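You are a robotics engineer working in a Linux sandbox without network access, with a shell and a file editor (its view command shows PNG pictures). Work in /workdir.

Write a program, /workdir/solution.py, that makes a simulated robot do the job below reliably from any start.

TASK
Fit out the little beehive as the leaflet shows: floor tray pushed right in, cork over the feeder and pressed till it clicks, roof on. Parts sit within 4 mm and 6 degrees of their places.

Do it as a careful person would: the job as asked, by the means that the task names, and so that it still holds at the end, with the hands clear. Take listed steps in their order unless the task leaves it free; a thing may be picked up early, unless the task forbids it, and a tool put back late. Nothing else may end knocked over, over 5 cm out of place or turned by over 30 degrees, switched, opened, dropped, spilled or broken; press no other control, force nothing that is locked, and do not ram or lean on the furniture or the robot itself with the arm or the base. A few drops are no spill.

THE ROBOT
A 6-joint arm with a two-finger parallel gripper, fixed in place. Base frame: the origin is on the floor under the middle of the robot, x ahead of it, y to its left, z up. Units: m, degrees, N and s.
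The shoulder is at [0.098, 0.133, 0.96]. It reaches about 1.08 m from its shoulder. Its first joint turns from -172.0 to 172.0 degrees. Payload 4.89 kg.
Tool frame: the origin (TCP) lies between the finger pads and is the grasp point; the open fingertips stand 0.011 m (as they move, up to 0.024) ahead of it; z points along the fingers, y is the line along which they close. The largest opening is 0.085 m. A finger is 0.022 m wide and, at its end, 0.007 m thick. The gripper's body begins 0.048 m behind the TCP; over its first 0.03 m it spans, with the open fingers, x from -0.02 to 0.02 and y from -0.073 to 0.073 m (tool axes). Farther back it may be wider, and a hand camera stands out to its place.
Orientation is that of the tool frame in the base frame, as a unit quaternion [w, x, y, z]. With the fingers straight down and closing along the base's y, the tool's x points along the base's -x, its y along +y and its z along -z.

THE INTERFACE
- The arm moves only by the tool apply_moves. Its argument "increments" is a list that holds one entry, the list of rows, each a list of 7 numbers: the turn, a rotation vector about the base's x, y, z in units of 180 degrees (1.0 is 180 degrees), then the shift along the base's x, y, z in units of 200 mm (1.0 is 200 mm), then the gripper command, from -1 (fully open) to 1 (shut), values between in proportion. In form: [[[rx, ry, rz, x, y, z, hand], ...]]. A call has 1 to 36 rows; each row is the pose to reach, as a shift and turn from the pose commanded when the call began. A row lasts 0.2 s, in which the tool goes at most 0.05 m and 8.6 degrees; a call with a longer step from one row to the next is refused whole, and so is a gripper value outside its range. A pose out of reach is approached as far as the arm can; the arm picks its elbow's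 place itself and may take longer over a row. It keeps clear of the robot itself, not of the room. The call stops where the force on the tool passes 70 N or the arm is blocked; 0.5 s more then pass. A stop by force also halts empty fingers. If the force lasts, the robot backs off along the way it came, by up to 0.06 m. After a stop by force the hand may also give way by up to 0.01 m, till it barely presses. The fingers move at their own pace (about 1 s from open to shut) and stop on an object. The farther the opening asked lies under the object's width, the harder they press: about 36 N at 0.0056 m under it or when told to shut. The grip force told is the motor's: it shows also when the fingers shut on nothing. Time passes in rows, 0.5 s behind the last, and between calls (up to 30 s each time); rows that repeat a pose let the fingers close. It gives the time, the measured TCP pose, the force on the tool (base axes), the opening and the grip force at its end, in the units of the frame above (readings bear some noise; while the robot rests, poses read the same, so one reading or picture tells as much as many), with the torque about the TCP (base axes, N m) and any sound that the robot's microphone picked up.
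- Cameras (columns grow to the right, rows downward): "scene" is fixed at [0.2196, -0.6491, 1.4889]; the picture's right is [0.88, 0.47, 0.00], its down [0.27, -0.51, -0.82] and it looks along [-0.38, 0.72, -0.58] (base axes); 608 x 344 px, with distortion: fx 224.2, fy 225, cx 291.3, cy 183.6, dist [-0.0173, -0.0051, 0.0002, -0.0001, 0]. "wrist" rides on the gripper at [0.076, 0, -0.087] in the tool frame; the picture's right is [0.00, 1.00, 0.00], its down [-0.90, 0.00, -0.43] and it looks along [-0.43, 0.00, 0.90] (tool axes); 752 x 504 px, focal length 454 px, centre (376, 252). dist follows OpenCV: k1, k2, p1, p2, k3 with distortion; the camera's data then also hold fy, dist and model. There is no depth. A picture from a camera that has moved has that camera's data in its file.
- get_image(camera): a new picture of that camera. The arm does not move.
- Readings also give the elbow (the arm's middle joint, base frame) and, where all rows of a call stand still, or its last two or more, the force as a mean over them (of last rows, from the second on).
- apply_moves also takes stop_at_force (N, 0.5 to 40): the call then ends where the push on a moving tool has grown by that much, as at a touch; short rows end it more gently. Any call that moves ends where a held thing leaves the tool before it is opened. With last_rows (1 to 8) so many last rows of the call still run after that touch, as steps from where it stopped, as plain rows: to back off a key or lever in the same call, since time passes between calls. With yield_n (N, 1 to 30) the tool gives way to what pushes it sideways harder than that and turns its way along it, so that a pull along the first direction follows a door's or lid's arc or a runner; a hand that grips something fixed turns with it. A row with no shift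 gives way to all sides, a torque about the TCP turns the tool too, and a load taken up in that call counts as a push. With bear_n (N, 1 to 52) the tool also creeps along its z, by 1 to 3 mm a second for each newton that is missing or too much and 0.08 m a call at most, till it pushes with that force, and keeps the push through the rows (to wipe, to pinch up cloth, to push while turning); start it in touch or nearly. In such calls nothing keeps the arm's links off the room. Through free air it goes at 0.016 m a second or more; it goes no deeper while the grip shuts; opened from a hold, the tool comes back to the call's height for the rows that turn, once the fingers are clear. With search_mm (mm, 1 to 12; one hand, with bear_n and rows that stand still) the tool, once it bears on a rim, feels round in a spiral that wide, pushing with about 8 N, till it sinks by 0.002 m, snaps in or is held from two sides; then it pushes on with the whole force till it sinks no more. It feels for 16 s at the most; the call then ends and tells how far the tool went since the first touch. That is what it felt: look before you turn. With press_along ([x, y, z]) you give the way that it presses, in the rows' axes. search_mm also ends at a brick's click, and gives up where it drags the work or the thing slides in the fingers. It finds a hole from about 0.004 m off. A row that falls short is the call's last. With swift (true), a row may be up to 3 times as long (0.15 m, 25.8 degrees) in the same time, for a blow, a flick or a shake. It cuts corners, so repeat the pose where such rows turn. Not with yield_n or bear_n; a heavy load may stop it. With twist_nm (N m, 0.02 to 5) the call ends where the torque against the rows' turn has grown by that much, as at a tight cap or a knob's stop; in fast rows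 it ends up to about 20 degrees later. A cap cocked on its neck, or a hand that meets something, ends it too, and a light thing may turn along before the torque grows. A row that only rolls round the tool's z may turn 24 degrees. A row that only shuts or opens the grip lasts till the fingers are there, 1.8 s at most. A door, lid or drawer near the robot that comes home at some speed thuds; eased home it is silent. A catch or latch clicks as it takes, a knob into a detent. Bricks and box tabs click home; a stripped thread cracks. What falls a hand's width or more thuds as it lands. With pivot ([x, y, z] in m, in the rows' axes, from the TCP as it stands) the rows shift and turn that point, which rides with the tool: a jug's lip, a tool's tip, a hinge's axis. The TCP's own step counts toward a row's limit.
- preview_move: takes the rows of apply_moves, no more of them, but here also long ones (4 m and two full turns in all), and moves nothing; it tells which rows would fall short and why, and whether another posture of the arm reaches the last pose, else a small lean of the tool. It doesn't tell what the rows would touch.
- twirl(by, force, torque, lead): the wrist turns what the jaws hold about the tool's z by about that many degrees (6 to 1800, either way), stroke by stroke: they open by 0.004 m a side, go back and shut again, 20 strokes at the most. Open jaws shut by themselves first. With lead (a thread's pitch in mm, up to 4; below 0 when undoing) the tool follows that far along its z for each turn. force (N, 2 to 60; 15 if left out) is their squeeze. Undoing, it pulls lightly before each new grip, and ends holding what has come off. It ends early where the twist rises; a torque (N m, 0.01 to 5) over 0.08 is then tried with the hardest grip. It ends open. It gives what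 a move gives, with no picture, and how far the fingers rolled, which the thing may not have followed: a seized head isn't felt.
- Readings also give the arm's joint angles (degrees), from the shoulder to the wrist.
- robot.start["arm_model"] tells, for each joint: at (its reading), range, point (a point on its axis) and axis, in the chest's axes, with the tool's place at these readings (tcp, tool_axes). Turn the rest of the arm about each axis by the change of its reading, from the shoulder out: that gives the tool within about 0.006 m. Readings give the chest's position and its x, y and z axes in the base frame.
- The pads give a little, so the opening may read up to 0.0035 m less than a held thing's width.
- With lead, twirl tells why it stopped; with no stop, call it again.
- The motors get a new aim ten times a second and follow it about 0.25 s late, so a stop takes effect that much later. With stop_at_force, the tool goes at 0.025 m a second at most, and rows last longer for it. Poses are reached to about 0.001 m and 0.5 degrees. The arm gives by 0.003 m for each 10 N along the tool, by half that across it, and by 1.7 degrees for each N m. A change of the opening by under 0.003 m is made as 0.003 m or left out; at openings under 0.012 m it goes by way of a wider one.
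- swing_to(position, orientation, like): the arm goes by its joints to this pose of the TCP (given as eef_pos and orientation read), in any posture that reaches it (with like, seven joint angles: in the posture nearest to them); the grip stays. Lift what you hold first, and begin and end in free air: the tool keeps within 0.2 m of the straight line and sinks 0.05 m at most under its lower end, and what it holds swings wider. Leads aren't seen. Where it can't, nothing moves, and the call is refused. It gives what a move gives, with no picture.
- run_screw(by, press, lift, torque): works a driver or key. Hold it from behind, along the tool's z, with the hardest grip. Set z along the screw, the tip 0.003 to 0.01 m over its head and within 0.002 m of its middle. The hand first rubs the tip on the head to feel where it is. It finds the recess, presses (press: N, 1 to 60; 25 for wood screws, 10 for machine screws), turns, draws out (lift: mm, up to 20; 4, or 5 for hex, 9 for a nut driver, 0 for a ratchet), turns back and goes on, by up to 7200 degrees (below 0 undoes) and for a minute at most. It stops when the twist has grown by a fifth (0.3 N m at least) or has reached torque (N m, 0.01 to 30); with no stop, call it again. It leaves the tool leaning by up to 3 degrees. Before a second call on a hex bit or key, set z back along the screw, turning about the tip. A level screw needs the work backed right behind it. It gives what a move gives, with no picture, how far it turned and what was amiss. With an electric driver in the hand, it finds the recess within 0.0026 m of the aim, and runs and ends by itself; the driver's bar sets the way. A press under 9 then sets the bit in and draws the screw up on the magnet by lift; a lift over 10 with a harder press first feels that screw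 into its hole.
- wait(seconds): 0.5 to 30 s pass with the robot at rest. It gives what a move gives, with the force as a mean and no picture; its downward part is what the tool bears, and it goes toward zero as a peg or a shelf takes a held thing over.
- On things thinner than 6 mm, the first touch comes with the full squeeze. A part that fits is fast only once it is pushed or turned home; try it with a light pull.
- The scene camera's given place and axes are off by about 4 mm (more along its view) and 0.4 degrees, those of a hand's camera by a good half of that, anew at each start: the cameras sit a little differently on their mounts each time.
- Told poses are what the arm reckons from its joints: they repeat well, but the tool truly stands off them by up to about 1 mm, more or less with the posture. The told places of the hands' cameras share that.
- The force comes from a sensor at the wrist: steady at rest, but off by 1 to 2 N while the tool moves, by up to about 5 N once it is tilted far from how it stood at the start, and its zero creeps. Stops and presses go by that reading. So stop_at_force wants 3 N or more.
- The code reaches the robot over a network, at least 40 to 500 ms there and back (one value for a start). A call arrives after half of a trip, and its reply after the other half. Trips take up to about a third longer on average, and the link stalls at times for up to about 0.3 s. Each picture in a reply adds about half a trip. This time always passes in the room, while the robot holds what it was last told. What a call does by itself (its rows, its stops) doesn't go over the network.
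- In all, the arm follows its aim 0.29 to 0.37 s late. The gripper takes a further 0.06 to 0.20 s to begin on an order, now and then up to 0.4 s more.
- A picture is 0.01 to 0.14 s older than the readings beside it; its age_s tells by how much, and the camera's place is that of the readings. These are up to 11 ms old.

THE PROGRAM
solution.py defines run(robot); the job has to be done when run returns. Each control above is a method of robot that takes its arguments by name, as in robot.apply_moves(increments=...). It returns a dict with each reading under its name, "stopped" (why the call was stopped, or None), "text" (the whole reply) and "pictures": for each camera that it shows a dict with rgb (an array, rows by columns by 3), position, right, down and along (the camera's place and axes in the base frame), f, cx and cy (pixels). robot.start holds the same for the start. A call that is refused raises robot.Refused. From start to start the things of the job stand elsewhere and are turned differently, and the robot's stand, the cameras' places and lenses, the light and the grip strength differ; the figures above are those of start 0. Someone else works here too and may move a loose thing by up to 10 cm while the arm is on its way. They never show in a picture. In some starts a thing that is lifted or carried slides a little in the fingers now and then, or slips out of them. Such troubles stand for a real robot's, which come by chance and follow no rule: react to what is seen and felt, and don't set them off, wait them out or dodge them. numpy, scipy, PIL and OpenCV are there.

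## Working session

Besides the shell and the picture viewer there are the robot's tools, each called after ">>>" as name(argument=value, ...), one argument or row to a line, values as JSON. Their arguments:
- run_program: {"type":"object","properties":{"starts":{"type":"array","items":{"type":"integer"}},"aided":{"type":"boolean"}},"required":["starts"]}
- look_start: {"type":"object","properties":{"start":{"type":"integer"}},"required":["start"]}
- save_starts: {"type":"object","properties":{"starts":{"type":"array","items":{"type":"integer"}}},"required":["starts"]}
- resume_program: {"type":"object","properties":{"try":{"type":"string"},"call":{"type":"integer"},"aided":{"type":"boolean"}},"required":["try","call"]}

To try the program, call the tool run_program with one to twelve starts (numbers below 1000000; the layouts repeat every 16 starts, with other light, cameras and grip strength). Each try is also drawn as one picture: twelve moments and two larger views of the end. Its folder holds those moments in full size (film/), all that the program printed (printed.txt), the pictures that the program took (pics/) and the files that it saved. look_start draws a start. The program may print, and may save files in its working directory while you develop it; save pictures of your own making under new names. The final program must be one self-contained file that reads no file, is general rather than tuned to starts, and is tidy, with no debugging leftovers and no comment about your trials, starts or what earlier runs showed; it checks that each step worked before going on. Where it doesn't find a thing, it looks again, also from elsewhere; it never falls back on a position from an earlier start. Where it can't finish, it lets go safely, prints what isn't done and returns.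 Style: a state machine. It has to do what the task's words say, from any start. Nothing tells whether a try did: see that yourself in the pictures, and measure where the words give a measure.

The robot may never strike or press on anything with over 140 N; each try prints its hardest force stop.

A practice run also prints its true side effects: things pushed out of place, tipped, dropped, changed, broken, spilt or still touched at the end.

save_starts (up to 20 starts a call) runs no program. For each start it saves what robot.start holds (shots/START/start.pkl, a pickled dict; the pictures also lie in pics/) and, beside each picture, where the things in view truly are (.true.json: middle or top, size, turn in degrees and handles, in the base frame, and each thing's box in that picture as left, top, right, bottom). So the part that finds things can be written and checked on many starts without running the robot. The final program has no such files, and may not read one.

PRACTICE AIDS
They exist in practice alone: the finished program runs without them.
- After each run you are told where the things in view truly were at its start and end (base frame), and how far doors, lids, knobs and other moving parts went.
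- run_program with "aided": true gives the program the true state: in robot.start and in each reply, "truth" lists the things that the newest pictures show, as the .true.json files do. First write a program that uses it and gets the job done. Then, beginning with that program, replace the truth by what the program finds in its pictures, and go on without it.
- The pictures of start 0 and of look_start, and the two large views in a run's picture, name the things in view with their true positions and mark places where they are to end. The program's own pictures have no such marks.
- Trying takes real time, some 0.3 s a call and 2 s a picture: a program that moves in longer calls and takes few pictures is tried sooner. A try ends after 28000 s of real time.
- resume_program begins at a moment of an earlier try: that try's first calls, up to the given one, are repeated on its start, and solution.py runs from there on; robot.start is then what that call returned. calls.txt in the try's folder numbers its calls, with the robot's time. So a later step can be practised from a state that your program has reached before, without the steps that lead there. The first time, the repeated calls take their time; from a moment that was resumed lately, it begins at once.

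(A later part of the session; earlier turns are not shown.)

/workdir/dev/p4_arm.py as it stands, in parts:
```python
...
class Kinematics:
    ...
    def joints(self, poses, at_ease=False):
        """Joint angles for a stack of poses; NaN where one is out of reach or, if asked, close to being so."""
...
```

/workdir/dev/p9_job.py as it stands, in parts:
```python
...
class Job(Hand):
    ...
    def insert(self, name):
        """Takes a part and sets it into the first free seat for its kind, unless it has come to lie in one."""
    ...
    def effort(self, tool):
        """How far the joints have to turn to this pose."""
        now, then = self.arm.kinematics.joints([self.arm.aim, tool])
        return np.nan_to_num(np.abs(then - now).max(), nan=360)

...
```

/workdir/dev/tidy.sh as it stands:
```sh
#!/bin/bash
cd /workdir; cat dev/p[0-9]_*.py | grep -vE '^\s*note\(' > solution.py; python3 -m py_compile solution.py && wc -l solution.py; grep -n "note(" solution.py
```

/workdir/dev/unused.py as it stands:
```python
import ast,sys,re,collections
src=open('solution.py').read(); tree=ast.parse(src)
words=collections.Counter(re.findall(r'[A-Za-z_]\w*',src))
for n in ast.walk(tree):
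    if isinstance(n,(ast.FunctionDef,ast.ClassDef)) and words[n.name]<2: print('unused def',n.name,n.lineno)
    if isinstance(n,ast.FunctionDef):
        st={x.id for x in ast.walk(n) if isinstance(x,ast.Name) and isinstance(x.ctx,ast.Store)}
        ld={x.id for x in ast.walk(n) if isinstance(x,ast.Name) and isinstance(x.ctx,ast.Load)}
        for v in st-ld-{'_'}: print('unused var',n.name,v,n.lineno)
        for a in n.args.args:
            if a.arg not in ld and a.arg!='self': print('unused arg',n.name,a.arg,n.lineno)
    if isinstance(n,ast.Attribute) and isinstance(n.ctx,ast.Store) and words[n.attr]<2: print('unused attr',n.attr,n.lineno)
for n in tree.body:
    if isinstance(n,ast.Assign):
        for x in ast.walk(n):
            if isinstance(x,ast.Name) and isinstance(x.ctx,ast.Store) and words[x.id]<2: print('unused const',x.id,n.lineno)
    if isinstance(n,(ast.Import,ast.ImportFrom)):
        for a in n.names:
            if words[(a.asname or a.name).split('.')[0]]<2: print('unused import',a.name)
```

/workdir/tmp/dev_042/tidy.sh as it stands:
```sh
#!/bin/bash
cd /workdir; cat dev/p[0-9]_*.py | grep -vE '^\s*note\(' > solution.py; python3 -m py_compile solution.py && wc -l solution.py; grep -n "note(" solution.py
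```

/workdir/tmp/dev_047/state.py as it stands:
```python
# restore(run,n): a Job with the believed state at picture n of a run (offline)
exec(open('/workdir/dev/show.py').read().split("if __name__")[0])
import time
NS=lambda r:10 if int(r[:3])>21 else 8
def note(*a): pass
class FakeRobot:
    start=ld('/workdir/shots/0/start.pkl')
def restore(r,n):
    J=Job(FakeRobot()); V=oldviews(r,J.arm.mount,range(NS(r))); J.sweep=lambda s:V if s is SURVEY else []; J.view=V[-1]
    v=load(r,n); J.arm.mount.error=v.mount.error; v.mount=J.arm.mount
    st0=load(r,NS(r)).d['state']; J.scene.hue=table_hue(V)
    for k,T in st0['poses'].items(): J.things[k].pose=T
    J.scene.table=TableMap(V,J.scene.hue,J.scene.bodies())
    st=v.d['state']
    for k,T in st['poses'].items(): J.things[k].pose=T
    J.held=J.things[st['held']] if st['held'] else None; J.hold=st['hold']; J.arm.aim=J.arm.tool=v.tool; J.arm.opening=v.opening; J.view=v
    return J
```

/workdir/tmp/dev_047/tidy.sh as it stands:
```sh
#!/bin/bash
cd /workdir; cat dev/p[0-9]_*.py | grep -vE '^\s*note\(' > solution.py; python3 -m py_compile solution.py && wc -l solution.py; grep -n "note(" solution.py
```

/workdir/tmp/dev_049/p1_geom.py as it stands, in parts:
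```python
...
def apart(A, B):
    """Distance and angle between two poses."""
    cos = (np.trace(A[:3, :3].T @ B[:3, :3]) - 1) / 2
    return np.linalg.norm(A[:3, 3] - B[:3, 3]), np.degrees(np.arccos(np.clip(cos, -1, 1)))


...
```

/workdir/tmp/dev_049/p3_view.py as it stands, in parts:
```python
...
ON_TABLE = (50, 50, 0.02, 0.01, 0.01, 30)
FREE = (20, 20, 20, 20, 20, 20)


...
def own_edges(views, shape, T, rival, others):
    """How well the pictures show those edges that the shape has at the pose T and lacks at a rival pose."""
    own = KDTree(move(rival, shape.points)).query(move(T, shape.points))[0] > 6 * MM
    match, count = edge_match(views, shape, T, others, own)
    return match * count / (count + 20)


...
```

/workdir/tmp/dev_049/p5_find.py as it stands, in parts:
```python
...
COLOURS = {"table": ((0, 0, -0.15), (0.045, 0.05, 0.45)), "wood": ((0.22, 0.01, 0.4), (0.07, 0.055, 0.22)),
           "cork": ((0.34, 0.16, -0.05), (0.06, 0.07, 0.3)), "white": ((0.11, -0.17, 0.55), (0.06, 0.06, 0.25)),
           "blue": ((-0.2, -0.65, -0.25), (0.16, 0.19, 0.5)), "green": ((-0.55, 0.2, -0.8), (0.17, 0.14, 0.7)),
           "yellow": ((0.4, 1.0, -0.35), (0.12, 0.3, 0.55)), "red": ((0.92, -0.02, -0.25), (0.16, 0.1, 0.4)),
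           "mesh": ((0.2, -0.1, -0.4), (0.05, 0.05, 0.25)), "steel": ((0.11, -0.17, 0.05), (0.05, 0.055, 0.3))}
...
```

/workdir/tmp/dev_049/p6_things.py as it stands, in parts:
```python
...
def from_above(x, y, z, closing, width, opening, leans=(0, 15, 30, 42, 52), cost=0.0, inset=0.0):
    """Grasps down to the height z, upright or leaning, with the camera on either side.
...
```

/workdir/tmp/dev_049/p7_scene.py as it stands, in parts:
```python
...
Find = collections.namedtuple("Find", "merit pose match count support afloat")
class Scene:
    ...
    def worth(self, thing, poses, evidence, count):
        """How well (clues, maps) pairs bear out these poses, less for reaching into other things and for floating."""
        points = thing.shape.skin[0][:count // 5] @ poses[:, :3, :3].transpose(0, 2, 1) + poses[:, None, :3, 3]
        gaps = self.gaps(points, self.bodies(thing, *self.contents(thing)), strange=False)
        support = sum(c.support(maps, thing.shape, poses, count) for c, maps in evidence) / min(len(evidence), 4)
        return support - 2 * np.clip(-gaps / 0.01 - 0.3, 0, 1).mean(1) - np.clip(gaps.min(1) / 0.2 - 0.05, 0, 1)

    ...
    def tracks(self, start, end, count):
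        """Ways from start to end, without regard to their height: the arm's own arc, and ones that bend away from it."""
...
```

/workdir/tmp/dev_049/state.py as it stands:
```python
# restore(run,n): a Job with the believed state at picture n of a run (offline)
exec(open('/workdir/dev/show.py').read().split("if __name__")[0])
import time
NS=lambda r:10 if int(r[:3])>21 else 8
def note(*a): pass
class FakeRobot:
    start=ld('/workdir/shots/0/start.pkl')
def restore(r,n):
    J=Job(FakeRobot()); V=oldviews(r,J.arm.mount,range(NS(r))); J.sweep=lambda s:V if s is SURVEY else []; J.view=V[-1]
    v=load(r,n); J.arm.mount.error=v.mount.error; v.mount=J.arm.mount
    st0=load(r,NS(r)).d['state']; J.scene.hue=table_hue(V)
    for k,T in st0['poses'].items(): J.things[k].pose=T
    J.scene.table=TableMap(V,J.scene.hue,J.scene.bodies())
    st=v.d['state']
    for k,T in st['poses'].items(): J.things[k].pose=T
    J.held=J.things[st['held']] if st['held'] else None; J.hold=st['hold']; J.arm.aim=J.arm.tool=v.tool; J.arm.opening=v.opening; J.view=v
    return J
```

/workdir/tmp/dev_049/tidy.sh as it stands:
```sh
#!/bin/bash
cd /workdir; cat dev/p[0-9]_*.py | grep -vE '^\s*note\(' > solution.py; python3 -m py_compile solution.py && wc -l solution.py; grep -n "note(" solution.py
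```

```bash
cd /workdir; sed -n 975,1000p solution.py; grep -n "support(" dev/p*_*.py; grep -n "FREE" dev/*.py tmp/x[1-9].py | grep -v "^dev/p3" | head; awk 'length>135 {print FILENAME": "FNR": "$0}' dev/p*_*.py
```

```text
                uv, slope = np.linspace(a, b, length), np.arctan2(*(b - a)[::-1])
                uv = uv[known.query(self.marks(uv, np.full(length, slope)))[0] > 5]
                col, row = np.int32(np.clip(uv / self.STEP, 0, np.array(self.depth.shape[::-1]) - 1)).T
                self.maps[:, row, col] = np.maximum(self.maps[:, row, col], np.cos(slope - self.WAYS[:, None]) ** 16)
        self.maps *= clues.trust

    @staticmethod
    def marks(uv, slopes):
        return np.c_[uv, 12 * np.cos(2 * slopes), 12 * np.sin(2 * slopes)]

    def slopes(self, a, b):
        """The directions in the picture from the points a to the points b."""
        along = self.view.project(b)[0] - self.view.project(a)[0]
        return np.arctan2(along[..., 1], along[..., 0])

    def blurred(self, blur):
        blur = np.hypot(blur, 3 * MM)
        gain = 2.5 * blur * self.view.f[0] / self.STEP / np.median(self.depth)
        return np.minimum(gain * super().blurred(blur), 1) - np.minimum(gain * super().blurred(3 * blur), 1) / 2

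    def support(self, maps, shape, poses, count):
        a, b = (self.RIM[:count // 5, i] @ poses[:, :3, :3].transpose(0, 2, 1) + poses[:, None, :3, 3] for i in (0, 1))
        return 2 * np.mean(self.read(maps, a, np.int32(np.round(self.slopes(a, b) / self.WAYS[1])) % len(self.WAYS)), 1)


# ---------------------------------------------------------------- the things and the ways to hold them
dev/p5_find.py:152:    def support(self, maps, shape, poses, count):
dev/p5_find.py:198:    def support(self, maps, shape, poses, count):
dev/p7_scene.py:140:        support = sum(c.support(maps, thing.shape, poses, count) for c, maps in evidence) / min(len(evidence), 4)
dev/p5_find.py: 119:         explained = np.max([small(likeness(view, c, hue)) * cv2.dilate(np.float32(expected == c), np.ones((4, 4))) for c in COLOURS], 0)
dev/p6_things.py: 111:     return [g.moved(at_mm(0, 0, 55.5) @ turn(X, a), abs(a)) for a in (45, -45, 135, -135) for g in from_above(0, 0, 52, X, 4, 20, (0,))]
dev/p6_things.py: 246:               [g for closing, cost in ((X, 0), (Y, 0.6)) for g in from_above(0, 0, 7.5, closing, 22, 44, (0, 15, 30), cost)], play=(1, 6, 6)),
dev/p7_scene.py: 134:         return turned if own_edges(views, shape, turned, found, others) > own_edges(views, shape, found, turned, others) + 0.1 else found
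dev/p7_scene.py: 162:             scores = np.concatenate([self.worth(thing, some.reshape(-1, 4, 4), evidence, 250) for some in batches]).reshape(len(poses), -1)
dev/p7_scene.py: 178:             return Find(match * count / (count + 40) + support / 2 - np.clip(afloat / 0.03 - 0.08, 0, 0.2), T, match, count, support, afloat)
dev/p7_scene.py: 247:         lengths, before = dijkstra(tree.sparse_distance_matrix(tree, 0.04).multiply(tolls).tocsr(), indices=0, return_predecessors=True)
dev/p7_scene.py: 312:         run = np.cumsum(np.linalg.norm(np.diff(tracks, axis=1, prepend=tracks[:, :1])[..., :2, :] * (0.05, 0.05, 0.05, 1), axis=(2, 3)), 1)
dev/p8_skills.py: 228:         costs = [g.cost for g in grasps] + np.maximum(1 - joints[1:, 2] / 30, 0) / 2 + np.abs(joints[1:] - np.nan_to_num(joints[0])).max(1) / 900
dev/p9_job.py: 33: NUDGES = np.array([(0, 0), (0, 0)] + [s * np.array(n) for n in ((0.5, 0.9), (0.9, -0.5), (0.4, -1.7), (1.7, 0.4), (1.3, 1.3), (1.3, -1.3))
dev/p9_job.py: 310:         free = [f for n, f in FITTINGS.items() if self.things[n].shape is thing.shape and all(apart(f.seat, S)[0] > 0.01 for S in taken)]
dev/p9_job.py: 391:         P = min((top @ pointing(0, 0, roll) @ shift(z=-tip_ahead(0)) for roll in range(0, 360, 30)), key=lambda T: self.effort(hive.pose @ T))
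```

```bash
cd /workdir; python3 - <<'E'
import sys
sys.path.insert(0,'dev'); from ed import *
sub('p3_view.py',"FREE = (20, 20, 20, 20, 20, 20)\n","")
sub('p5_find.py',"cv2.dilate(np.float32(expected == c), np.ones((4, 4))) for c in COLOURS], 0)","cv2.dilate(np.float32(expected == c), np.ones((4, 4)))\n                            for c in COLOURS], 0)")
sub('p6_things.py',"abs(a)) for a in (45, -45, 135, -135) for g in from_above","abs(a))\n            for a in (45, -45, 135, -135) for g in from_above")
sub('p6_things.py',"for closing, cost in ((X, 0), (Y, 0.6)) for g in from_above(0, 0, 7.5, closing, 22, 44, (0, 15, 30), cost)], play","for closing, cost in ((X, 0), (Y, 0.6))\n               for g in from_above(0, 0, 7.5, closing, 22, 44, (0, 15, 30), cost)], play")
sub('p7_scene.py',"        return turned if own_edges(views, shape, turned, found, others) > own_edges(views, shape, found, turned, others) + 0.1 else found",
"        better = own_edges(views, shape, turned, found, others) > own_edges(views, shape, found, turned, others) + 0.1\n        return turned if better else found")
sub('p7_scene.py',"            scores = np.concatenate([self.worth(thing, some.reshape(-1, 4, 4), evidence, 250) for some in batches]).reshape(len(poses), -1)",
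"            scores = np.concatenate([self.worth(thing, some.reshape(-1, 4, 4), evidence, 250) for some in batches])\n            scores = scores.reshape(len(poses), -1)")
sub('p7_scene.py',"            return Find(match * count / (count + 40) + support / 2 - np.clip(afloat / 0.03 - 0.08, 0, 0.2), T, match, count, support, afloat)",
"            merit = match * count / (count + 40) + support / 2 - np.clip(afloat / 0.03 - 0.08, 0, 0.2)\n            return Find(merit, T, match, count, support, afloat)")
sub('p7_scene.py',"        lengths, before = dijkstra(tree.sparse_distance_matrix(tree, 0.04).multiply(tolls).tocsr(), indices=0, return_predecessors=True)",
"        steps = tree.sparse_distance_matrix(tree, 0.04).multiply(tolls).tocsr()\n        lengths, before = dijkstra(steps, indices=0, return_predecessors=True)")
sub('p7_scene.py',"        run = np.cumsum(np.linalg.norm(np.diff(tracks, axis=1, prepend=tracks[:, :1])[..., :2, :] * (0.05, 0.05, 0.05, 1), axis=(2, 3)), 1)",
"        strides = np.diff(tracks, axis=1, prepend=tracks[:, :1])[..., :2, :] * (0.05, 0.05, 0.05, 1)\n        run = np.cumsum(np.linalg.norm(strides, axis=(2, 3)), 1)")
sub('p8_skills.py',"        costs = [g.cost for g in grasps] + np.maximum(1 - joints[1:, 2] / 30, 0) / 2 + np.abs(joints[1:] - np.nan_to_num(joints[0])).max(1) / 900",
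"        stretch, turns = np.maximum(1 - joints[1:, 2] / 30, 0), np.abs(joints[1:] - np.nan_to_num(joints[0])).max(1)\n        costs = [g.cost for g in grasps] + stretch / 2 + turns / 900")
sub('p9_job.py',"[s * np.array(n) for n in ((0.5, 0.9), (0.9, -0.5), (0.4, -1.7), (1.7, 0.4), (1.3, 1.3), (1.3, -1.3))\n                                      for s in (1, -1)])",
"[s * np.array(n) for n in ((0.5, 0.9), (0.9, -0.5), (0.4, -1.7), (1.7, 0.4), (1.3, 1.3),\n                                                                 (1.3, -1.3)) for s in (1, -1)])")
sub('p9_job.py',"if self.things[n].shape is thing.shape and all(apart(f.seat, S)[0] > 0.01 for S in taken)]","\n                if self.things[n].shape is thing.shape and all(apart(f.seat, S)[0] > 0.01 for S in taken)]")
sub('p9_job.py',"FITTINGS.items() \n","FITTINGS.items()\n")
sub('p9_job.py',"for roll in range(0, 360, 30)), key=lambda T: self.effort(hive.pose @ T))","for roll in range(0, 360, 30)),\n                key=lambda T: self.effort(hive.pose @ T))")
E
sed -n 122,200p dev/p7_scene.py; sed -n 238,255p dev/p7_scene.py; sed -n 305,322p dev/p7_scene.py
```

```text
        sigmas = (30, 30, 30, 15, 15, 15) if len(thing.rests) > 1 else (50, 50, 1, 0.5, 0.5, 30)
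        best, found = 1.0, None
        for contrast, T in guesses:
            if contrast > 0.55 * guesses[0][0]:
                T = fit(views, shape, T, sigmas, others, (8, 6, 4, 3, 3, 2, 2, 1.5))
                merit = 1.5 * edge_match(views, shape, T, others)[0] + blot.contrast(shades, T[None], 4 * MM)[0]
                if merit > best and not any(s.depth(move(inv(at) @ T, shape.middle[None]))[0] < 0 for s, at in others):
                    best, found = merit, T
        if found is None:
            return None
        middle = shift(*move(found, blot.middle))
        turned = fit(views, shape, middle @ turn(Z, 180) @ inv(middle) @ found, sigmas, others)
        better = own_edges(views, shape, turned, found, others) > own_edges(views, shape, found, turned, others) + 0.1
        return turned if better else found

    def worth(self, thing, poses, evidence, count):
        """How well (clues, maps) pairs bear out these poses, less for reaching into other things and for floating."""
        points = thing.shape.skin[0][:count // 5] @ poses[:, :3, :3].transpose(0, 2, 1) + poses[:, None, :3, 3]
        gaps = self.gaps(points, self.bodies(thing, *self.contents(thing)), strange=False)
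        support = sum(c.support(maps, thing.shape, poses, count) for c, maps in evidence) / min(len(evidence), 4)
        return support - 2 * np.clip(-gaps / 0.01 - 0.3, 0, 1).mean(1) - np.clip(gaps.min(1) / 0.2 - 0.05, 0, 1)

    def hunt(self, thing, clues, near):
        """The poses that the clues bear out best: of random ones at the likeliest spots, bettered in ever finer steps."""
        size, centre, random = thing.shape.radius, shift(*thing.centre), np.random.default_rng(len(clues))
        cells = self.cells(size / 4, near, 0.25)
        cells = cells[self.table.margin(cells) > 0]
        spots = np.vstack([np.insert(cells, 2, TABLE + h, axis=1) for h in np.arange(0.01, 0.26, size / 4)])
        votes = sum(np.sqrt(np.maximum(c.read(c.blurred(size / 4).max(0)[None] + 0.2, spots, 0), 0)) for c in clues)
        starts, evidence = [], [(c, c.blurred(size / 10)) for c in clues]
        for _ in range(8):
            spot = spots[votes.argmax()]
            votes[np.linalg.norm(spots - spot, axis=1) < 0.7 * size] = 0
            for _ in range(clues[0].ROUNDS):
                poses = shift(*spot) @ jitters(random, 2500, size / 3, None) @ inv(centre)
                starts += list(poses[np.argsort(-self.worth(thing, poses, evidence, 100))[:10]])
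        poses = np.array(starts)
        for keep, scale in zip(np.geomspace(80, 12, 14), np.geomspace(0.3, 0.025, 14)):
            tries = poses[:, None] @ centre @ jitters(random, 60, size * scale / 2, scale) @ inv(centre)
            evidence = [(c, c.blurred(size * scale / 3)) for c in clues]
            batches = np.array_split(tries, 1 + len(tries) // 12)
            scores = np.concatenate([self.worth(thing, some.reshape(-1, 4, 4), evidence, 250) for some in batches])
            scores = scores.reshape(len(poses), -1)
            poses = np.array(thing.distinct(tries[np.arange(len(poses)), scores.argmax(1)][np.argsort(-scores.max(1))])[:int(keep)])
        return poses

    def seek_anyhow(self, thing, views, near, guesses):
        """The thing's pose as these pictures show it, however it lies and on whatever; or None."""
        shape, centre, others = thing.shape, shift(*thing.centre), self.bodies(thing, *self.contents(thing))
        kinds = [[Clues(view, shape, others, self.table, self.hue) for view in views]]
        kinds += [[Outlines(c, others) for c in kinds[0]]] if shape is EXCLUDER else []
        evidences = [[(c, c.blurred(shape.radius / 120)) for c in clues] for clues in kinds]

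        def fitted(T, keep):
            T = fit(views, shape, T, (6, 6, 6, 8, 8, 8), others, (10, 8, 6, 4, 3, 3, 2, 2, 1.5), centre)
            T, match, count = search(views, shape, T, (3, 3, 3, 3, 3, 3), others, centre, keep)
            afloat = self.gaps(move(T, np.vstack([shape.skin[0], shape.points])), others, strange=False).min()
            support = max(self.worth(thing, T[None], evidence, 800)[0] for evidence in evidences)
            merit = match * count / (count + 40) + support / 2 - np.clip(afloat / 0.03 - 0.08, 0, 0.2)
            return Find(merit, T, match, count, support, afloat)

        def proof(find, most):
            match, count = edge_match(views, shape, find.pose, others, thing.telltales)
            return ((find.match - 0.1) * find.count / most + (match - 0.2) * count / (count + 30) / 2 + find.support / 3
                    - np.clip(-find.afloat / 0.03 - 0.12, 0, 0.3) - np.clip(find.afloat / 0.03 - 0.08, 0, 0.2))

        starts = [T for clues in kinds for T in self.hunt(thing, clues, near)] + [T for T in guesses if T is not None]
        found = sorted((fitted(T, 0) for T in starts), key=lambda f: -f.merit)
        found += [fitted(T, 4) for T in thing.distinct(f.pose @ flip for f in found[:2] for flip in thing.flips)]
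        best = max(found, key=lambda f: f.merit)
        note("anyhow", thing, *best)
        if best.merit < (0.62 if shape is EXCLUDER else 0.5):
            return None
        rivals = [f for f in found if f.merit > 0.6 * best.merit and apart(f.pose @ centre, best.pose @ centre)[0] < shape.radius / 3]
        note("proof", *max(rivals, key=lambda f: proof(f, max(r.count for r in rivals) + 1)))
        return max(rivals, key=lambda f: proof(f, max(r.count for r in rivals) + 1)).pose

    def gaps(self, points, bodies, table=True, radii=0.0, strange=True):
        """How far the points, or spheres round them, are from these bodies, the unknown things and the table."""
    def loose(self, *but):
        """The things of the job that stand on the table by themselves, and so may be moved."""
        return [thing for thing in self.things.values() if thing.grasps and thing.holder is None and thing not in but]

    def lane(self, thing, goals, costs):
        """Places along the best way to slide a thing to one of the goals, that one first; loose things only hinder."""
        cells = self.cells(0.015)
        points = np.insert(np.vstack([thing.middle[:2], goals, cells[self.table.margin(cells) > 0.045]]), 2, TABLE + 0.003, axis=1)
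        fixed, loose = (np.maximum(thing.shape.radius + 0.007 - self.gaps(points, bodies, table=False), 0) / 0.02
                        for bodies in (self.bodies(*self.loose()), [other.body for other in self.loose(thing)]))
        far = np.maximum(np.linalg.norm(points[:, :2] - self.kinematics.shoulder[:2], axis=1) - 0.87, 0) / 0.04
        tree, tolls = KDTree(points), 1 + 3 * fixed ** 4 + np.minimum(loose, 2) ** 3 + far ** 3
        steps = tree.sparse_distance_matrix(tree, 0.04).multiply(tolls).tocsr()
        lengths, before = dijkstra(steps, indices=0, return_predecessors=True)
        way = [1 + np.argmin(lengths[1:1 + len(goals)] + costs)]
        while before[way[-1]] > 0:
            way.append(before[way[-1]])
        return points[way, :2]
        if np.isnan(self.kinematics.joints([start, end])).any():
            return None
        ends = np.array([start, end])
        there = np.minimum(self.clearances(ends, opening, bodies, load), margin) - MM

        def free(poses, share):
            away = np.linalg.norm((poses[:, None] - ends)[..., :3, :] * (0.05, 0.05, 0.05, 1), axis=(2, 3))
            wanted = np.minimum((there + 0.3 * share * away[..., None]).min(1), share * margin)
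            return (self.clearances(poses, opening, bodies, load) >= wanted).all(1)

        tracks = self.tracks(start, end, count)
        strides = np.diff(tracks, axis=1, prepend=tracks[:, :1])[..., :2, :] * (0.05, 0.05, 0.05, 1)
        run = np.cumsum(np.linalg.norm(strides, axis=(2, 3)), 1)
        poses = tracks.reshape(-1, 4, 4)
        poses[:, 2, 3] = min(ends[:, 2, 3])
        blocked = np.flatnonzero(~free(poses, 1))
        poses[blocked, 2, 3] += 0.32
        for step in (0.16, 0.08, 0.04, 0.02, 0.01)[:5 * bool(len(blocked))]:
```

```bash
cd /workdir; dev/tidy.sh; python3 dev/unused.py; awk 'length>136' solution.py | wc -l; cp solution.py tmp/tidy_050.py; rm -rf tmp/dev_050; cp -r dev tmp/dev_050; df -h /workdir | tail -1; du -sh runs
```

```text
2564 solution.py
unused arg support shape 995
0
/dev/vda        252G   30G   52G  36% /
28G	runs
```

>>> run_program(
  starts=[170,171,172,173,174,175,176,177,178,179,180,181],
)

```text
start 170: the program ran to its end; ended at 717 s after 335 calls; force stops 0; side effects: none; picture: runs/050_start170/film.png
truly, at the start (base frame, m): hive body middle [0.664, 0.239, 0.813], turned -148.0 degrees; floor tray middle [0.37, 0.413, 0.754], turned 82.0 degrees; entrance gate middle [0.939, -0.197, 0.745], turned 45.0 degrees; queen excluder middle [0.806, -0.08, 0.803], turned -46.0 degrees; feeder middle [0.198, 0.514, 0.792], turned -97.0 degrees; comb frame middle [0.688, 0.042, 0.798], turned -46.0 degrees; comb frame middle [0.717, 0.012, 0.798], turned -46.0 degrees; comb frame middle [0.746, -0.018, 0.798], turned -46.0 degrees; comb frame middle [0.776, -0.048, 0.798], turned -46.0 degrees; crown board middle [0.552, 0.514, 0.751], turned -49.0 degrees; hive roof middle [1.028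, 0.071, 0.778], turned -117.0 degrees; cork middle [0.859, -0.144, 0.75], turned 111.0 degrees; leaflet middle [0.889, 0.467, 0.873], turned -51.0 degrees
truly, at the end (base frame, m): hive body middle [0.674, 0.207, 0.813], turned -28.0 degrees; entrance gate middle [0.596, 0.173, 0.802], turned -28.0 degrees; hive roof middle [0.681, 0.221, 0.908], turned -28.0 degrees; leaflet middle [0.889, 0.467, 0.873], turned -51.0 degrees
The hive is fitted out.

start 171: the program ran to its end; ended at 768 s after 361 calls; force stops 0; side effects: none; picture: runs/050_start171/film.png
truly, at the start (base frame, m): hive body middle [0.59, 0.199, 0.813], turned 54.0 degrees; floor tray middle [0.309, 0.296, 0.754], turned -41.0 degrees; entrance gate middle [0.885, -0.299, 0.745], turned -120.0 degrees; queen excluder middle [0.774, -0.145, 0.803], turned -45.0 degrees; feeder middle [0.225, 0.548, 0.792], turned -46.0 degrees; comb frame middle [0.654, -0.025, 0.798], turned -45.0 degrees; comb frame middle [0.684, -0.054, 0.798], turned -45.0 degrees; comb frame middle [0.713, -0.084, 0.798], turned -45.0 degrees; comb frame middle [0.743, -0.114, 0.798], turned -45.0 degrees; crown board middle [0.437, 0.557, 0.751], turned 130.0 degrees; hive roof middle [0.837, 0.048, 0.778], turned -43.0 degrees; cork middle [0.684, -0.209, 0.75], turned 163.0 degrees; frame holder middle [0.714, -0.085, 0.754], turned -45.0 degrees
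truly, at the end (base frame, m): hive body middle [0.595, 0.214, 0.813], turned 69.0 degrees; floor tray middle [0.572, 0.197, 0.762], turned 69.0 degrees; entrance gate middle [0.639, 0.141, 0.802], turned 69.0 degrees; hive roof middle [0.582, 0.219, 0.908], turned -111.0 degrees; frame holder middle [0.715, -0.085, 0.754], turned -45.0 degrees; leaflet middle [0.814, 0.439, 0.873], turned -44.0 degrees
The hive is fitted out.

start 172: the program ran to its end; ended at 649 s after 319 calls; force stops 0; side effects: none; picture: runs/050_start172/film.png
truly, at the start (base frame, m): hive body middle [0.58, 0.307, 0.813], turned -43.0 degrees; floor tray middle [0.393, 0.511, 0.754], turned -36.0 degrees; entrance gate middle [0.674, 0.025, 0.745], turned -62.0 degrees; queen excluder middle [0.81, 0.032, 0.803], turned -45.0 degrees; feeder middle [0.314, 0.706, 0.792], turned -21.0 degrees; comb frame middle [0.689, 0.152, 0.798], turned -45.0 degrees; comb frame middle [0.719, 0.122, 0.798], turned -45.0 degrees; comb frame middle [0.749, 0.093, 0.798], turned -45.0 degrees; comb frame middle [0.779, 0.063, 0.798], turned -45.0 degrees; crown board middle [0.51, 0.617, 0.751], turned -40.0 degrees; hive roof middle [0.919, 0.209, 0.778], turned -49.0 degrees; cork middle [0.928, -0.121, 0.75], turned -112.0 degrees
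truly, at the end (base frame, m): hive body middle [0.59, 0.309, 0.813], turned -43.0 degrees; entrance gate middle [0.505, 0.296, 0.802], turned -43.0 degrees; hive roof middle [0.6, 0.319, 0.908], turned -43.0 degrees; leaflet middle [0.895, 0.542, 0.873], turned -47.0 degrees
The hive is fitted out.

start 173: the program ran to its end; ended at 968 s after 397 calls; force stops 0; side effects: none; picture: runs/050_start173/film.png
truly, at the start (base frame, m): hive body middle [0.557, 0.288, 0.813], turned 65.0 degrees; floor tray middle [0.342, 0.45, 0.754], turned -51.0 degrees; entrance gate middle [0.613, -0.063, 0.745], turned 10.0 degrees; queen excluder middle [0.739, -0.039, 0.803], turned -45.0 degrees; feeder middle [0.241, 0.351, 0.792], turned 56.0 degrees; comb frame middle [0.619, 0.081, 0.798], turned -45.0 degrees; comb frame middle [0.648, 0.052, 0.798], turned -45.0 degrees; comb frame middle [0.678, 0.022, 0.798], turned -45.0 degrees; comb frame middle [0.708, -0.008, 0.798], turned -45.0 degrees; crown board middle [0.44, 0.66, 0.751], turned -53.0 degrees; hive roof middle [0.923, 0.043, 0.778], turned -55.0 degrees; cork middle [0.862, -0.132, 0.75], turned 45.0 degrees; frame holder middle [0.679, 0.021, 0.754], turned -45.0 degrees
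truly, at the end (base frame, m): hive body middle [0.534, 0.297, 0.813], turned 80.0 degrees; floor tray middle [0.516, 0.276, 0.762], turned 80.0 degrees; hive roof middle [0.519, 0.301, 0.908], turned -100.0 degrees; leaflet middle [0.777, 0.48, 0.873], turned -46.0 degrees
While trying to put the roof on: the fingers missed the roof.
The hive is fitted out.

start 174: the program ran to its end; ended at 792 s after 343 calls; force stops 0; side effects: none; picture: runs/050_start174/film.png
truly, at the start (base frame, m): hive body middle [0.64, 0.191, 0.813], turned 52.0 degrees; floor tray middle [0.413, 0.349, 0.754], turned -42.0 degrees; entrance gate middle [0.652, -0.091, 0.745], turned -76.0 degrees; queen excluder middle [0.795, -0.095, 0.803], turned -52.0 degrees; feeder middle [0.35, 0.581, 0.792], turned 48.0 degrees; comb frame middle [0.69, 0.039, 0.798], turned -52.0 degrees; comb frame middle [0.716, 0.006, 0.798], turned -52.0 degrees; comb frame middle [0.742, -0.027, 0.798], turned -52.0 degrees; comb frame middle [0.768, -0.06, 0.798], turned -52.0 degrees; crown board middle [0.509, 0.465, 0.751], turned -43.0 degrees; hive roof middle [0.966, 0.019, 0.778], turned -45.0 degrees; cork middle [0.878, -0.273, 0.75], turned 133.0 degrees; frame holder middle [0.743, -0.028, 0.754], turned -52.0 degrees
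truly, at the end (base frame, m): hive body middle [0.635, 0.214, 0.813], turned 67.0 degrees; floor tray middle [0.612, 0.197, 0.762], turned 67.0 degrees; hive roof middle [0.621, 0.22, 0.908], turned -113.0 degrees
The hive is fitted out.

start 175: the program ran to its end; ended at 722 s after 344 calls; force stops 0; side effects: none; picture: runs/050_start175/film.png
truly, at the start (base frame, m): hive body middle [0.678, 0.178, 0.813], turned 130.0 degrees; floor tray middle [0.47, 0.33, 0.754], turned -105.0 degrees; entrance gate middle [1.032, -0.19, 0.745], turned 63.0 degrees; queen excluder middle [0.877, -0.116, 0.803], turned -42.0 degrees; feeder middle [0.316, 0.456, 0.792], turned -31.0 degrees; comb frame middle [0.751, -0.001, 0.798], turned -42.0 degrees; comb frame middle [0.782, -0.029, 0.798], turned -42.0 degrees; comb frame middle [0.813, -0.058, 0.798], turned -42.0 degrees; comb frame middle [0.844, -0.086, 0.798], turned -42.0 degrees; crown board middle [0.591, 0.493, 0.751], turned -48.0 degrees; hive roof middle [1.103, 0.058, 0.778], turned -137.0 degrees; cork middle [0.953, -0.279, 0.75], turned -34.0 degrees
truly, at the end (base frame, m): hive body middle [0.692, 0.197, 0.813], turned 70.0 degrees; entrance gate middle [0.737, 0.124, 0.802], turned 70.0 degrees; hive roof middle [0.677, 0.202, 0.908], turned -110.0 degrees; frame holder middle [0.814, -0.059, 0.754], turned -42.0 degrees
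The hive is fitted out.

start 176: the program ran to its end; ended at 879 s after 364 calls; force stops 0; side effects: none; picture: runs/050_start176/film.png
truly, at the start (base frame, m): hive body middle [0.678, 0.341, 0.813], turned -145.0 degrees; floor tray middle [0.457, 0.458, 0.754], turned -175.0 degrees; entrance gate middle [1.038, 0.057, 0.745], turned 47.0 degrees; queen excluder middle [0.81, 0.032, 0.803], turned -45.0 degrees; feeder middle [0.299, 0.606, 0.792], turned 149.0 degrees; comb frame middle [0.689, 0.152, 0.798], turned -45.0 degrees; comb frame middle [0.719, 0.122, 0.798], turned -45.0 degrees; comb frame middle [0.749, 0.093, 0.798], turned -45.0 degrees; comb frame middle [0.779, 0.063, 0.798], turned -45.0 degrees; crown board middle [0.529, 0.697, 0.751], turned 134.0 degrees; hive roof middle [0.908, 0.194, 0.778], turned 137.0 degrees; cork middle [0.852, -0.119, 0.75], turned 36.0 degrees
truly, at the end (base frame, m): hive body middle [0.694, 0.374, 0.813], turned 65.0 degrees; floor tray middle [0.67, 0.359, 0.762], turned 65.0 degrees; hive roof middle [0.682, 0.381, 0.908], turned 65.0 degrees; leaflet middle [0.898, 0.567, 0.873], turned -47.0 degrees
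While trying to put the floor tray in: the fingers missed the floor tray.
The hive is fitted out.

start 177: the program ran to its end; ended at 671 s after 321 calls; force stops 0; side effects: none; picture: runs/050_start177/film.png
truly, at the start (base frame, m): hive body middle [0.69, 0.245, 0.813], turned -42.0 degrees; floor tray middle [0.418, 0.422, 0.754], turned -82.0 degrees; entrance gate middle [0.957, -0.17, 0.745], turned 42.0 degrees; queen excluder middle [0.874, -0.048, 0.803], turned -43.0 degrees; feeder middle [0.292, 0.615, 0.792], turned 101.0 degrees; comb frame middle [0.75, 0.067, 0.798], turned -43.0 degrees; comb frame middle [0.78, 0.039, 0.798], turned -43.0 degrees; comb frame middle [0.811, 0.01, 0.798], turned -43.0 degrees; comb frame middle [0.842, -0.018, 0.798], turned -43.0 degrees; crown board middle [0.587, 0.532, 0.751], turned -45.0 degrees; hive roof middle [0.972, 0.12, 0.778], turned -44.0 degrees; cork middle [1.065, -0.104, 0.75], turned 36.0 degrees
truly, at the end (base frame, m): hive body middle [0.69, 0.245, 0.813], turned -42.0 degrees; floor tray middle [0.682, 0.272, 0.762], turned -42.0 degrees; entrance gate middle [0.606, 0.231, 0.802], turned -42.0 degrees; hive roof middle [0.7, 0.256, 0.908], turned -42.0 degrees; leaflet middle [0.847, 0.584, 0.873], turned -52.0 degrees
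The hive is fitted out.

start 178: the program ran to its end; ended at 852 s after 373 calls; force stops 0; side effects: none; picture: runs/050_start178/film.png
truly, at the start (base frame, m): hive body middle [0.525, 0.225, 0.813], turned -132.0 degrees; floor tray middle [0.318, 0.373, 0.754], turned -57.0 degrees; entrance gate middle [0.84, -0.232, 0.745], turned 137.0 degrees; queen excluder middle [0.71, -0.056, 0.803], turned -52.0 degrees; feeder middle [0.192, 0.641, 0.792], turned 75.0 degrees; comb frame middle [0.605, 0.078, 0.798], turned -52.0 degrees; comb frame middle [0.631, 0.045, 0.798], turned -52.0 degrees; comb frame middle [0.657, 0.012, 0.798], turned -52.0 degrees; comb frame middle [0.683, -0.021, 0.798], turned -52.0 degrees; crown board middle [0.435, 0.57, 0.751], turned 147.0 degrees; hive roof middle [0.864, 0.104, 0.778], turned -36.0 degrees; cork middle [0.959, -0.121, 0.75], turned -171.0 degrees; frame holder middle [0.658, 0.011, 0.754], turned -52.0 degrees
truly, at the end (base frame, m): hive body middle [0.573, 0.267, 0.813], turned -27.0 degrees; entrance gate middle [0.495, 0.231, 0.802], turned -27.0 degrees; hive roof middle [0.58, 0.28, 0.908], turned -27.0 degrees; leaflet middle [0.831, 0.493, 0.873], turned -40.0 degrees
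While trying to make room round the hive: the fingers missed the hive.
The hive is fitted out.

start 179: the program ran to its end; ended at 757 s after 324 calls; force stops 0; side effects: none; picture: runs/050_start179/film.png
truly, at the start (base frame, m): hive body middle [0.674, 0.097, 0.813], turned -48.0 degrees; floor tray middle [0.445, 0.264, 0.754], turned 74.0 degrees; entrance gate middle [0.984, -0.328, 0.745], turned -30.0 degrees; queen excluder middle [0.865, -0.196, 0.803], turned -47.0 degrees; feeder middle [0.429, 0.542, 0.792], turned -99.0 degrees; comb frame middle [0.749, -0.071, 0.798], turned -47.0 degrees; comb frame middle [0.778, -0.102, 0.798], turned -47.0 degrees; comb frame middle [0.806, -0.133, 0.798], turned -47.0 degrees; comb frame middle [0.835, -0.164, 0.798], turned -47.0 degrees; crown board middle [0.588, 0.409, 0.751], turned -49.0 degrees; hive roof middle [1.046, -0.009, 0.778], turned 45.0 degrees; cork middle [0.871, -0.3, 0.75], turned 108.0 degrees
truly, at the end (base frame, m): hive body middle [0.674, 0.097, 0.813], turned -48.0 degrees; entrance gate middle [0.588, 0.091, 0.802], turned -48.0 degrees; hive roof middle [0.684, 0.107, 0.908], turned 132.0 degrees; frame holder middle [0.807, -0.134, 0.754], turned -47.0 degrees; gate holder middle [0.958, -0.216, 0.753], turned 45.0 degrees
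While trying to put the feeder in: the fingers missed the feeder.
The hive is fitted out.

start 180: the program ran to its end; ended at 751 s after 341 calls; force stops 0; side effects: none; picture: runs/050_start180/film.png
truly, at the start (base frame, m): hive body middle [0.658, 0.134, 0.813], turned 38.0 degrees; floor tray middle [0.407, 0.249, 0.754], turned -117.0 degrees; entrance gate middle [0.995, -0.172, 0.745], turned 44.0 degrees; queen excluder middle [0.794, -0.183, 0.803], turned -44.0 degrees; feeder middle [0.405, 0.514, 0.792], turned 9.0 degrees; comb frame middle [0.672, -0.065, 0.798], turned -44.0 degrees; comb frame middle [0.702, -0.094, 0.798], turned -44.0 degrees; comb frame middle [0.732, -0.123, 0.798], turned -44.0 degrees; comb frame middle [0.763, -0.152, 0.798], turned -44.0 degrees; crown board middle [0.57, 0.392, 0.751], turned 139.0 degrees; hive roof middle [0.888, 0.006, 0.778], turned -45.0 degrees; cork middle [0.929, -0.293, 0.75], turned 81.0 degrees
truly, at the end (base frame, m): hive body middle [0.673, 0.151, 0.813], turned 53.0 degrees; floor tray middle [0.647, 0.14, 0.762], turned 53.0 degrees; entrance gate middle [0.696, 0.068, 0.802], turned 53.0 degrees; hive roof middle [0.662, 0.16, 0.908], turned 53.0 degrees; leaflet middle [0.861, 0.401, 0.873], turned -49.0 degrees
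The hive is fitted out.

start 181: the program ran to its end; ended at 800 s after 370 calls; force stops 0; side effects: none; picture: runs/050_start181/film.png
truly, at the start (base frame, m): hive body middle [0.692, 0.183, 0.813], turned -49.0 degrees; floor tray middle [0.448, 0.37, 0.754], turned 130.0 degrees; entrance gate middle [0.965, -0.221, 0.753], turned 35.0 degrees; queen excluder middle [0.888, -0.111, 0.803], turned -44.0 degrees; feeder middle [0.399, 0.608, 0.792], turned 107.0 degrees; comb frame middle [0.766, 0.008, 0.798], turned -44.0 degrees; comb frame middle [0.796, -0.021, 0.798], turned -44.0 degrees; comb frame middle [0.826, -0.051, 0.798], turned -44.0 degrees; comb frame middle [0.856, -0.08, 0.798], turned -44.0 degrees; crown board middle [0.589, 0.491, 0.751], turned -37.0 degrees; hive roof middle [0.979, 0.041, 0.778], turned -45.0 degrees; cork middle [0.858, -0.229, 0.75], turned 95.0 degrees
truly, at the end (base frame, m): hive body middle [0.692, 0.183, 0.813], turned -49.0 degrees; entrance gate middle [0.607, 0.179, 0.802], turned -49.0 degrees; hive roof middle [0.704, 0.193, 0.908], turned -49.0 degrees; frame holder middle [0.829, -0.053, 0.754], turned -44.0 degrees
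The hive is fitted out.
```

```bash
cd /workdir; ls runs/050_start170 runs/050_start170/film; ls runs/050_start170/pics | head -8; ls runs/050_start170/pics | wc -l; cat dev/judge.py | head -60; cat dev/sheet.py; for r in runs/050_*; do echo $r $(grep -ci "snap\|click" $r/calls.txt) ; done; head -c 600 runs/050_start170/calls.txt
```

```text
runs/050_start170:
calls.txt
film
film.png
pics
printed.txt
solution.py

runs/050_start170/film:
00_0s.png
01_26s.png
02_76s.png
03_107s.png
04_154s.png
05_205s.png
06_246s.png
07_311s.png
08_389s.png
09_482s.png
10_602s.png
11_717s.png
000_scene.json
000_scene.png
000_wrist.json
000_wrist.png
002_wrist.json
002_wrist.png
005_wrist.json
005_wrist.png
184
# judge.py PREFIX.. : last seen true offsets of the parts in the hive's frame (aided runs)
import sys,glob,pickle,os,numpy as np
N={'floor tray':[(-23.5,15,-51)],'entrance gate':[(None,)],'queen excluder':[(45,15,8)],'feeder':[(80.9,15,5)],'comb frame':[(x,15,14) for x in(-88.7,-53,-17.3,18.4)],'crown board':[(0,15,77)],'cork':[(81,15,76)],'hive roof':[(0,15,95)]}
N['entrance gate']=[(-52.5,-66.5,-11)]
for R in sorted(r for a in sys.argv[1:] for r in glob.glob(f'/workdir/runs/{a}*')):
    last={}
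    for f in sorted(glob.glob(R+'/v_*.pkl')):
        d=pickle.load(open(f,'rb')); ts=d['truth'] or []; h=[t for t in ts if t['name']=='hive body']
        if not h: continue
        h=h[0]; a=np.radians(h['yaw']); M=np.array([[np.cos(a),np.sin(a),0],[-np.sin(a),np.cos(a),0],[0,0,1]])
        for t in ts:
            if t['name'] in N:
                p=M@(np.array(t['centre'])-h['centre'])*1000; e=p-np.array(N[t['name']]); i=np.linalg.norm(e,axis=1).argmin()
                if np.linalg.norm(e[i])<15 or t['name']!='comb frame':
                    last[t['name'][-5:]+(str(i) if t['name']=='comb frame' else '')]=(e[i],0 if t['name']=='cork' else (t['yaw']-h['yaw']+90)%180-90,t.get('tilt',0))
    worst=max(last.items(),key=lambda kv:np.linalg.norm(kv[1][0])) if last else None
    print(os.path.basename(R),len(last),' '.join('%s %s %d/%d'%(k.strip(),np.round(e).astype(int),y,tl) for k,(e,y,tl) in last.items() if np.linalg.norm(e)>2.3 or abs(y)>2 or tl>2))
    for k,(e,y,tl) in last.items():
        if np.linalg.norm(e)<4: globals().setdefault('A',{}).setdefault(k,[]).append(np.r_[e,y])
if os.environ.get('M'):
    np.set_printoptions(precision=2,suppress=True)
    for k,a in A.items(): print(k,len(a),np.mean(a,0),np.std(a,0))
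import sys,glob,cv2,numpy as np
run=sys.argv[1]; d=glob.glob(f'runs/{run}*')[0]
fs=sorted(glob.glob(d+'/pics/*_wrist.png'))
lo,hi=int(sys.argv[2]),int(sys.argv[3]); cols=int(sys.argv[4]) if len(sys.argv)>4 else 4
fs=[f for f in fs if lo<=int(f.split('/')[-1][:3])<=hi]
w=1500//cols; h=w*504//752
ims=[]
for f in fs:
    im=cv2.resize(cv2.imread(f),(w,h),interpolation=cv2.INTER_AREA); cv2.putText(im,f.split('/')[-1][:3],(4,18),0,0.6,(0,255,255),2); ims.append(im)
while len(ims)%cols: ims.append(np.zeros_like(ims[0]))
cv2.imwrite('tmp/o.png',np.vstack([np.hstack(ims[i:i+cols]) for i in range(0,len(ims),cols)]))
runs/050_start170 0
runs/050_start171 0
runs/050_start172 0
runs/050_start173 0
runs/050_start174 0
runs/050_start175 0
runs/050_start176 0
runs/050_start177 0
runs/050_start178 0
runs/050_start179 0
runs/050_start180 0
runs/050_start181 0
1 4.6 s apply_moves
2 4.8 s get_image
3 8.0 s apply_moves
4 8.2 s get_image
5 11.3 s apply_moves
6 11.5 s get_image
7 14.6 s apply_moves
8 14.8 s get_image
9 17.4 s apply_moves
10 17.7 s get_image
11 20.2 s apply_moves
12 20.4 s get_image
13 22.9 s apply_moves
14 23.1 s get_image
15 25.5 s apply_moves
16 25.8 s get_image
17 28.3 s apply_moves
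18 28.5 s get_image
19 31.4 s apply_moves
20 31.6 s get_image
21 63.3 s apply_moves
22 67.0 s apply_moves
23 67.2 s get_image
24 69.4 s apply_moves
25 69.6 s get_image
26 72.3 s apply_moves
27 74.0 s apply_moves
28 76.3 s apply_moves
29 76.5 s get_image
3
```

View /workdir/runs/050_start170/film.png

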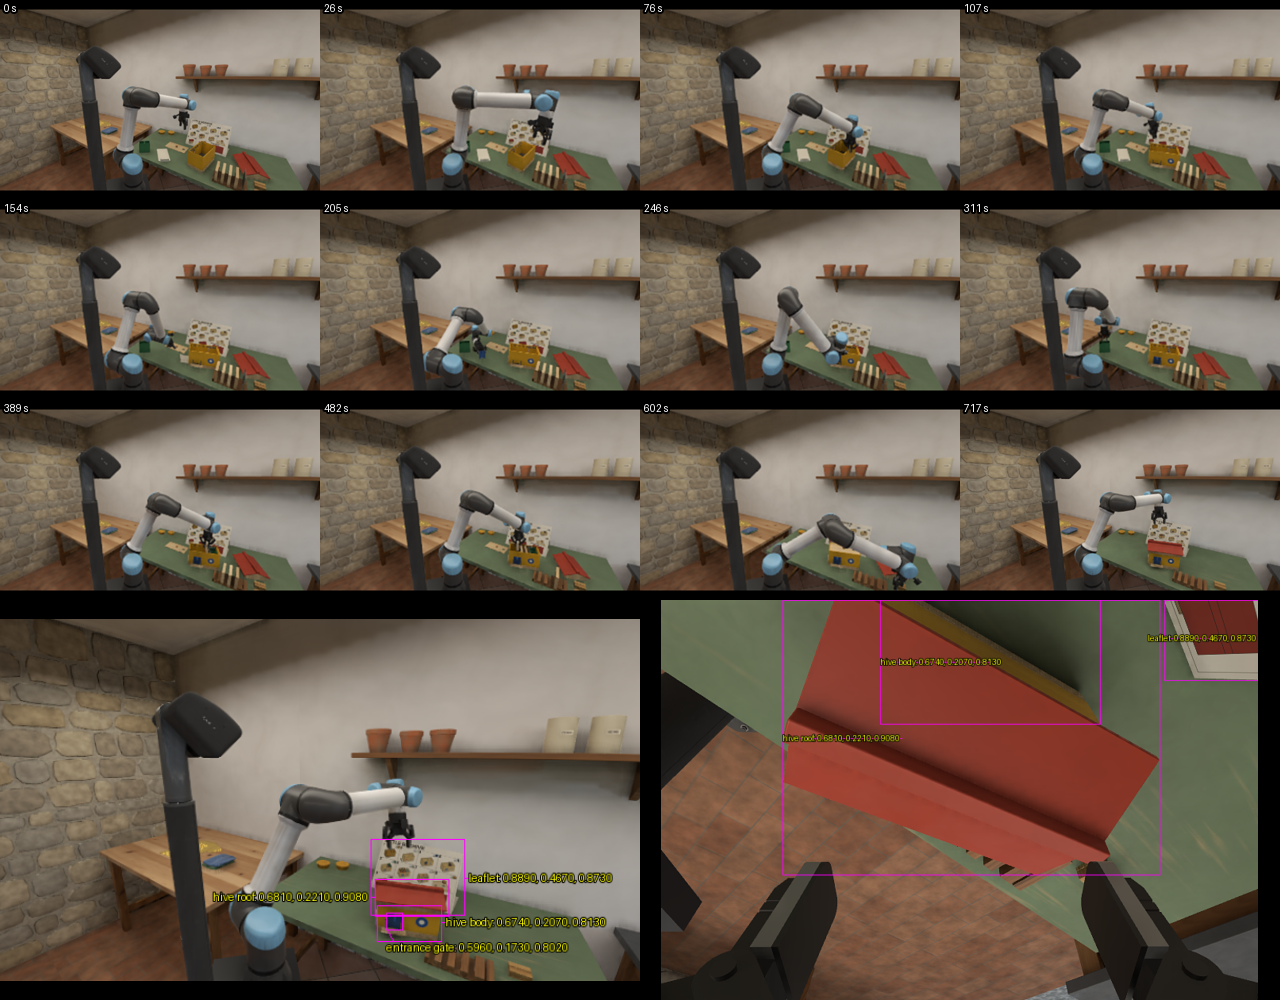

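```bash
cd /workdir; cat dev/plain.py; cat runs/050_start170/pics/005_wrist.json | head -c 700; echo; cat runs/050_start170/printed.txt
```

```text
# Views from the pics/ folder of a try without dev logs
exec(open('/workdir/dev/state.py').read())
import json
def pic(run,n,opening,mount):
    d=glob.glob(f'/workdir/runs/{run}*')[0]; P=json.load(open(f'{d}/pics/{n:03d}_wrist.json')); P['rgb']=cv2.imread(f'{d}/pics/{n:03d}_wrist.png')[...,::-1].copy()
    cam=pose(P['position'],np.array([P['right'],P['down'],P['along']]).T)
    u,_,vt=np.linalg.svd(cam[:3,:3]); cam[:3,:3]=u@vt
    u,_,vt=np.linalg.svd(CAMERA[:3,:3]); C=pose(CAMERA[:3,3],u@vt)
    return View(P,cam@inv(C),opening,mount)
def surveyed(run):
    J=Job(FakeRobot()); d=glob.glob(f'/workdir/runs/{run}*')[0]
    ns=[int(f.split('/')[-1][:3]) for f in sorted(glob.glob(d+'/pics/*_wrist.png'))][1:11]
    V=[pic(run,n,WIDEST,J.arm.mount) for n in ns]; J.sweep=lambda s:V if s is SURVEY else []; J.view=V[-1]
    J.survey(); return J
def quick(s,run='042'):
    r=f'{run}_start{s}'; J=Job(FakeRobot()); P,hue,err=ld(f'/workdir/tmp/sv_{s}.pkl'); J.arm.mount.error=err; J.scene.hue=hue
    ns=[int(f.split('/')[-1][:3]) for f in sorted(glob.glob(f'/workdir/runs/{r}/pics/*_wrist.png'))][1:11]
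    J.V=[pic(r,n,WIDEST,J.arm.mount) for n in ns]; J.view=J.V[-1]; J.arm.aim=J.arm.tool=J.view.tool
    for k,T in P.items(): J.things[k].pose=T
    J.scene.table=TableMap(J.V,hue,J.scene.bodies()); return J
{"position": [0.7128, 0.1392, 1.2148], "right": [-0.2045, 0.9789, -0.0006], "down": [0.8006, 0.1676, 0.5752], "along": [0.5632, 0.1172, -0.818], "f": 454.2, "cx": 376.0, "cy": 252.0, "age_s": 0.05}
The hive is fitted out.
```

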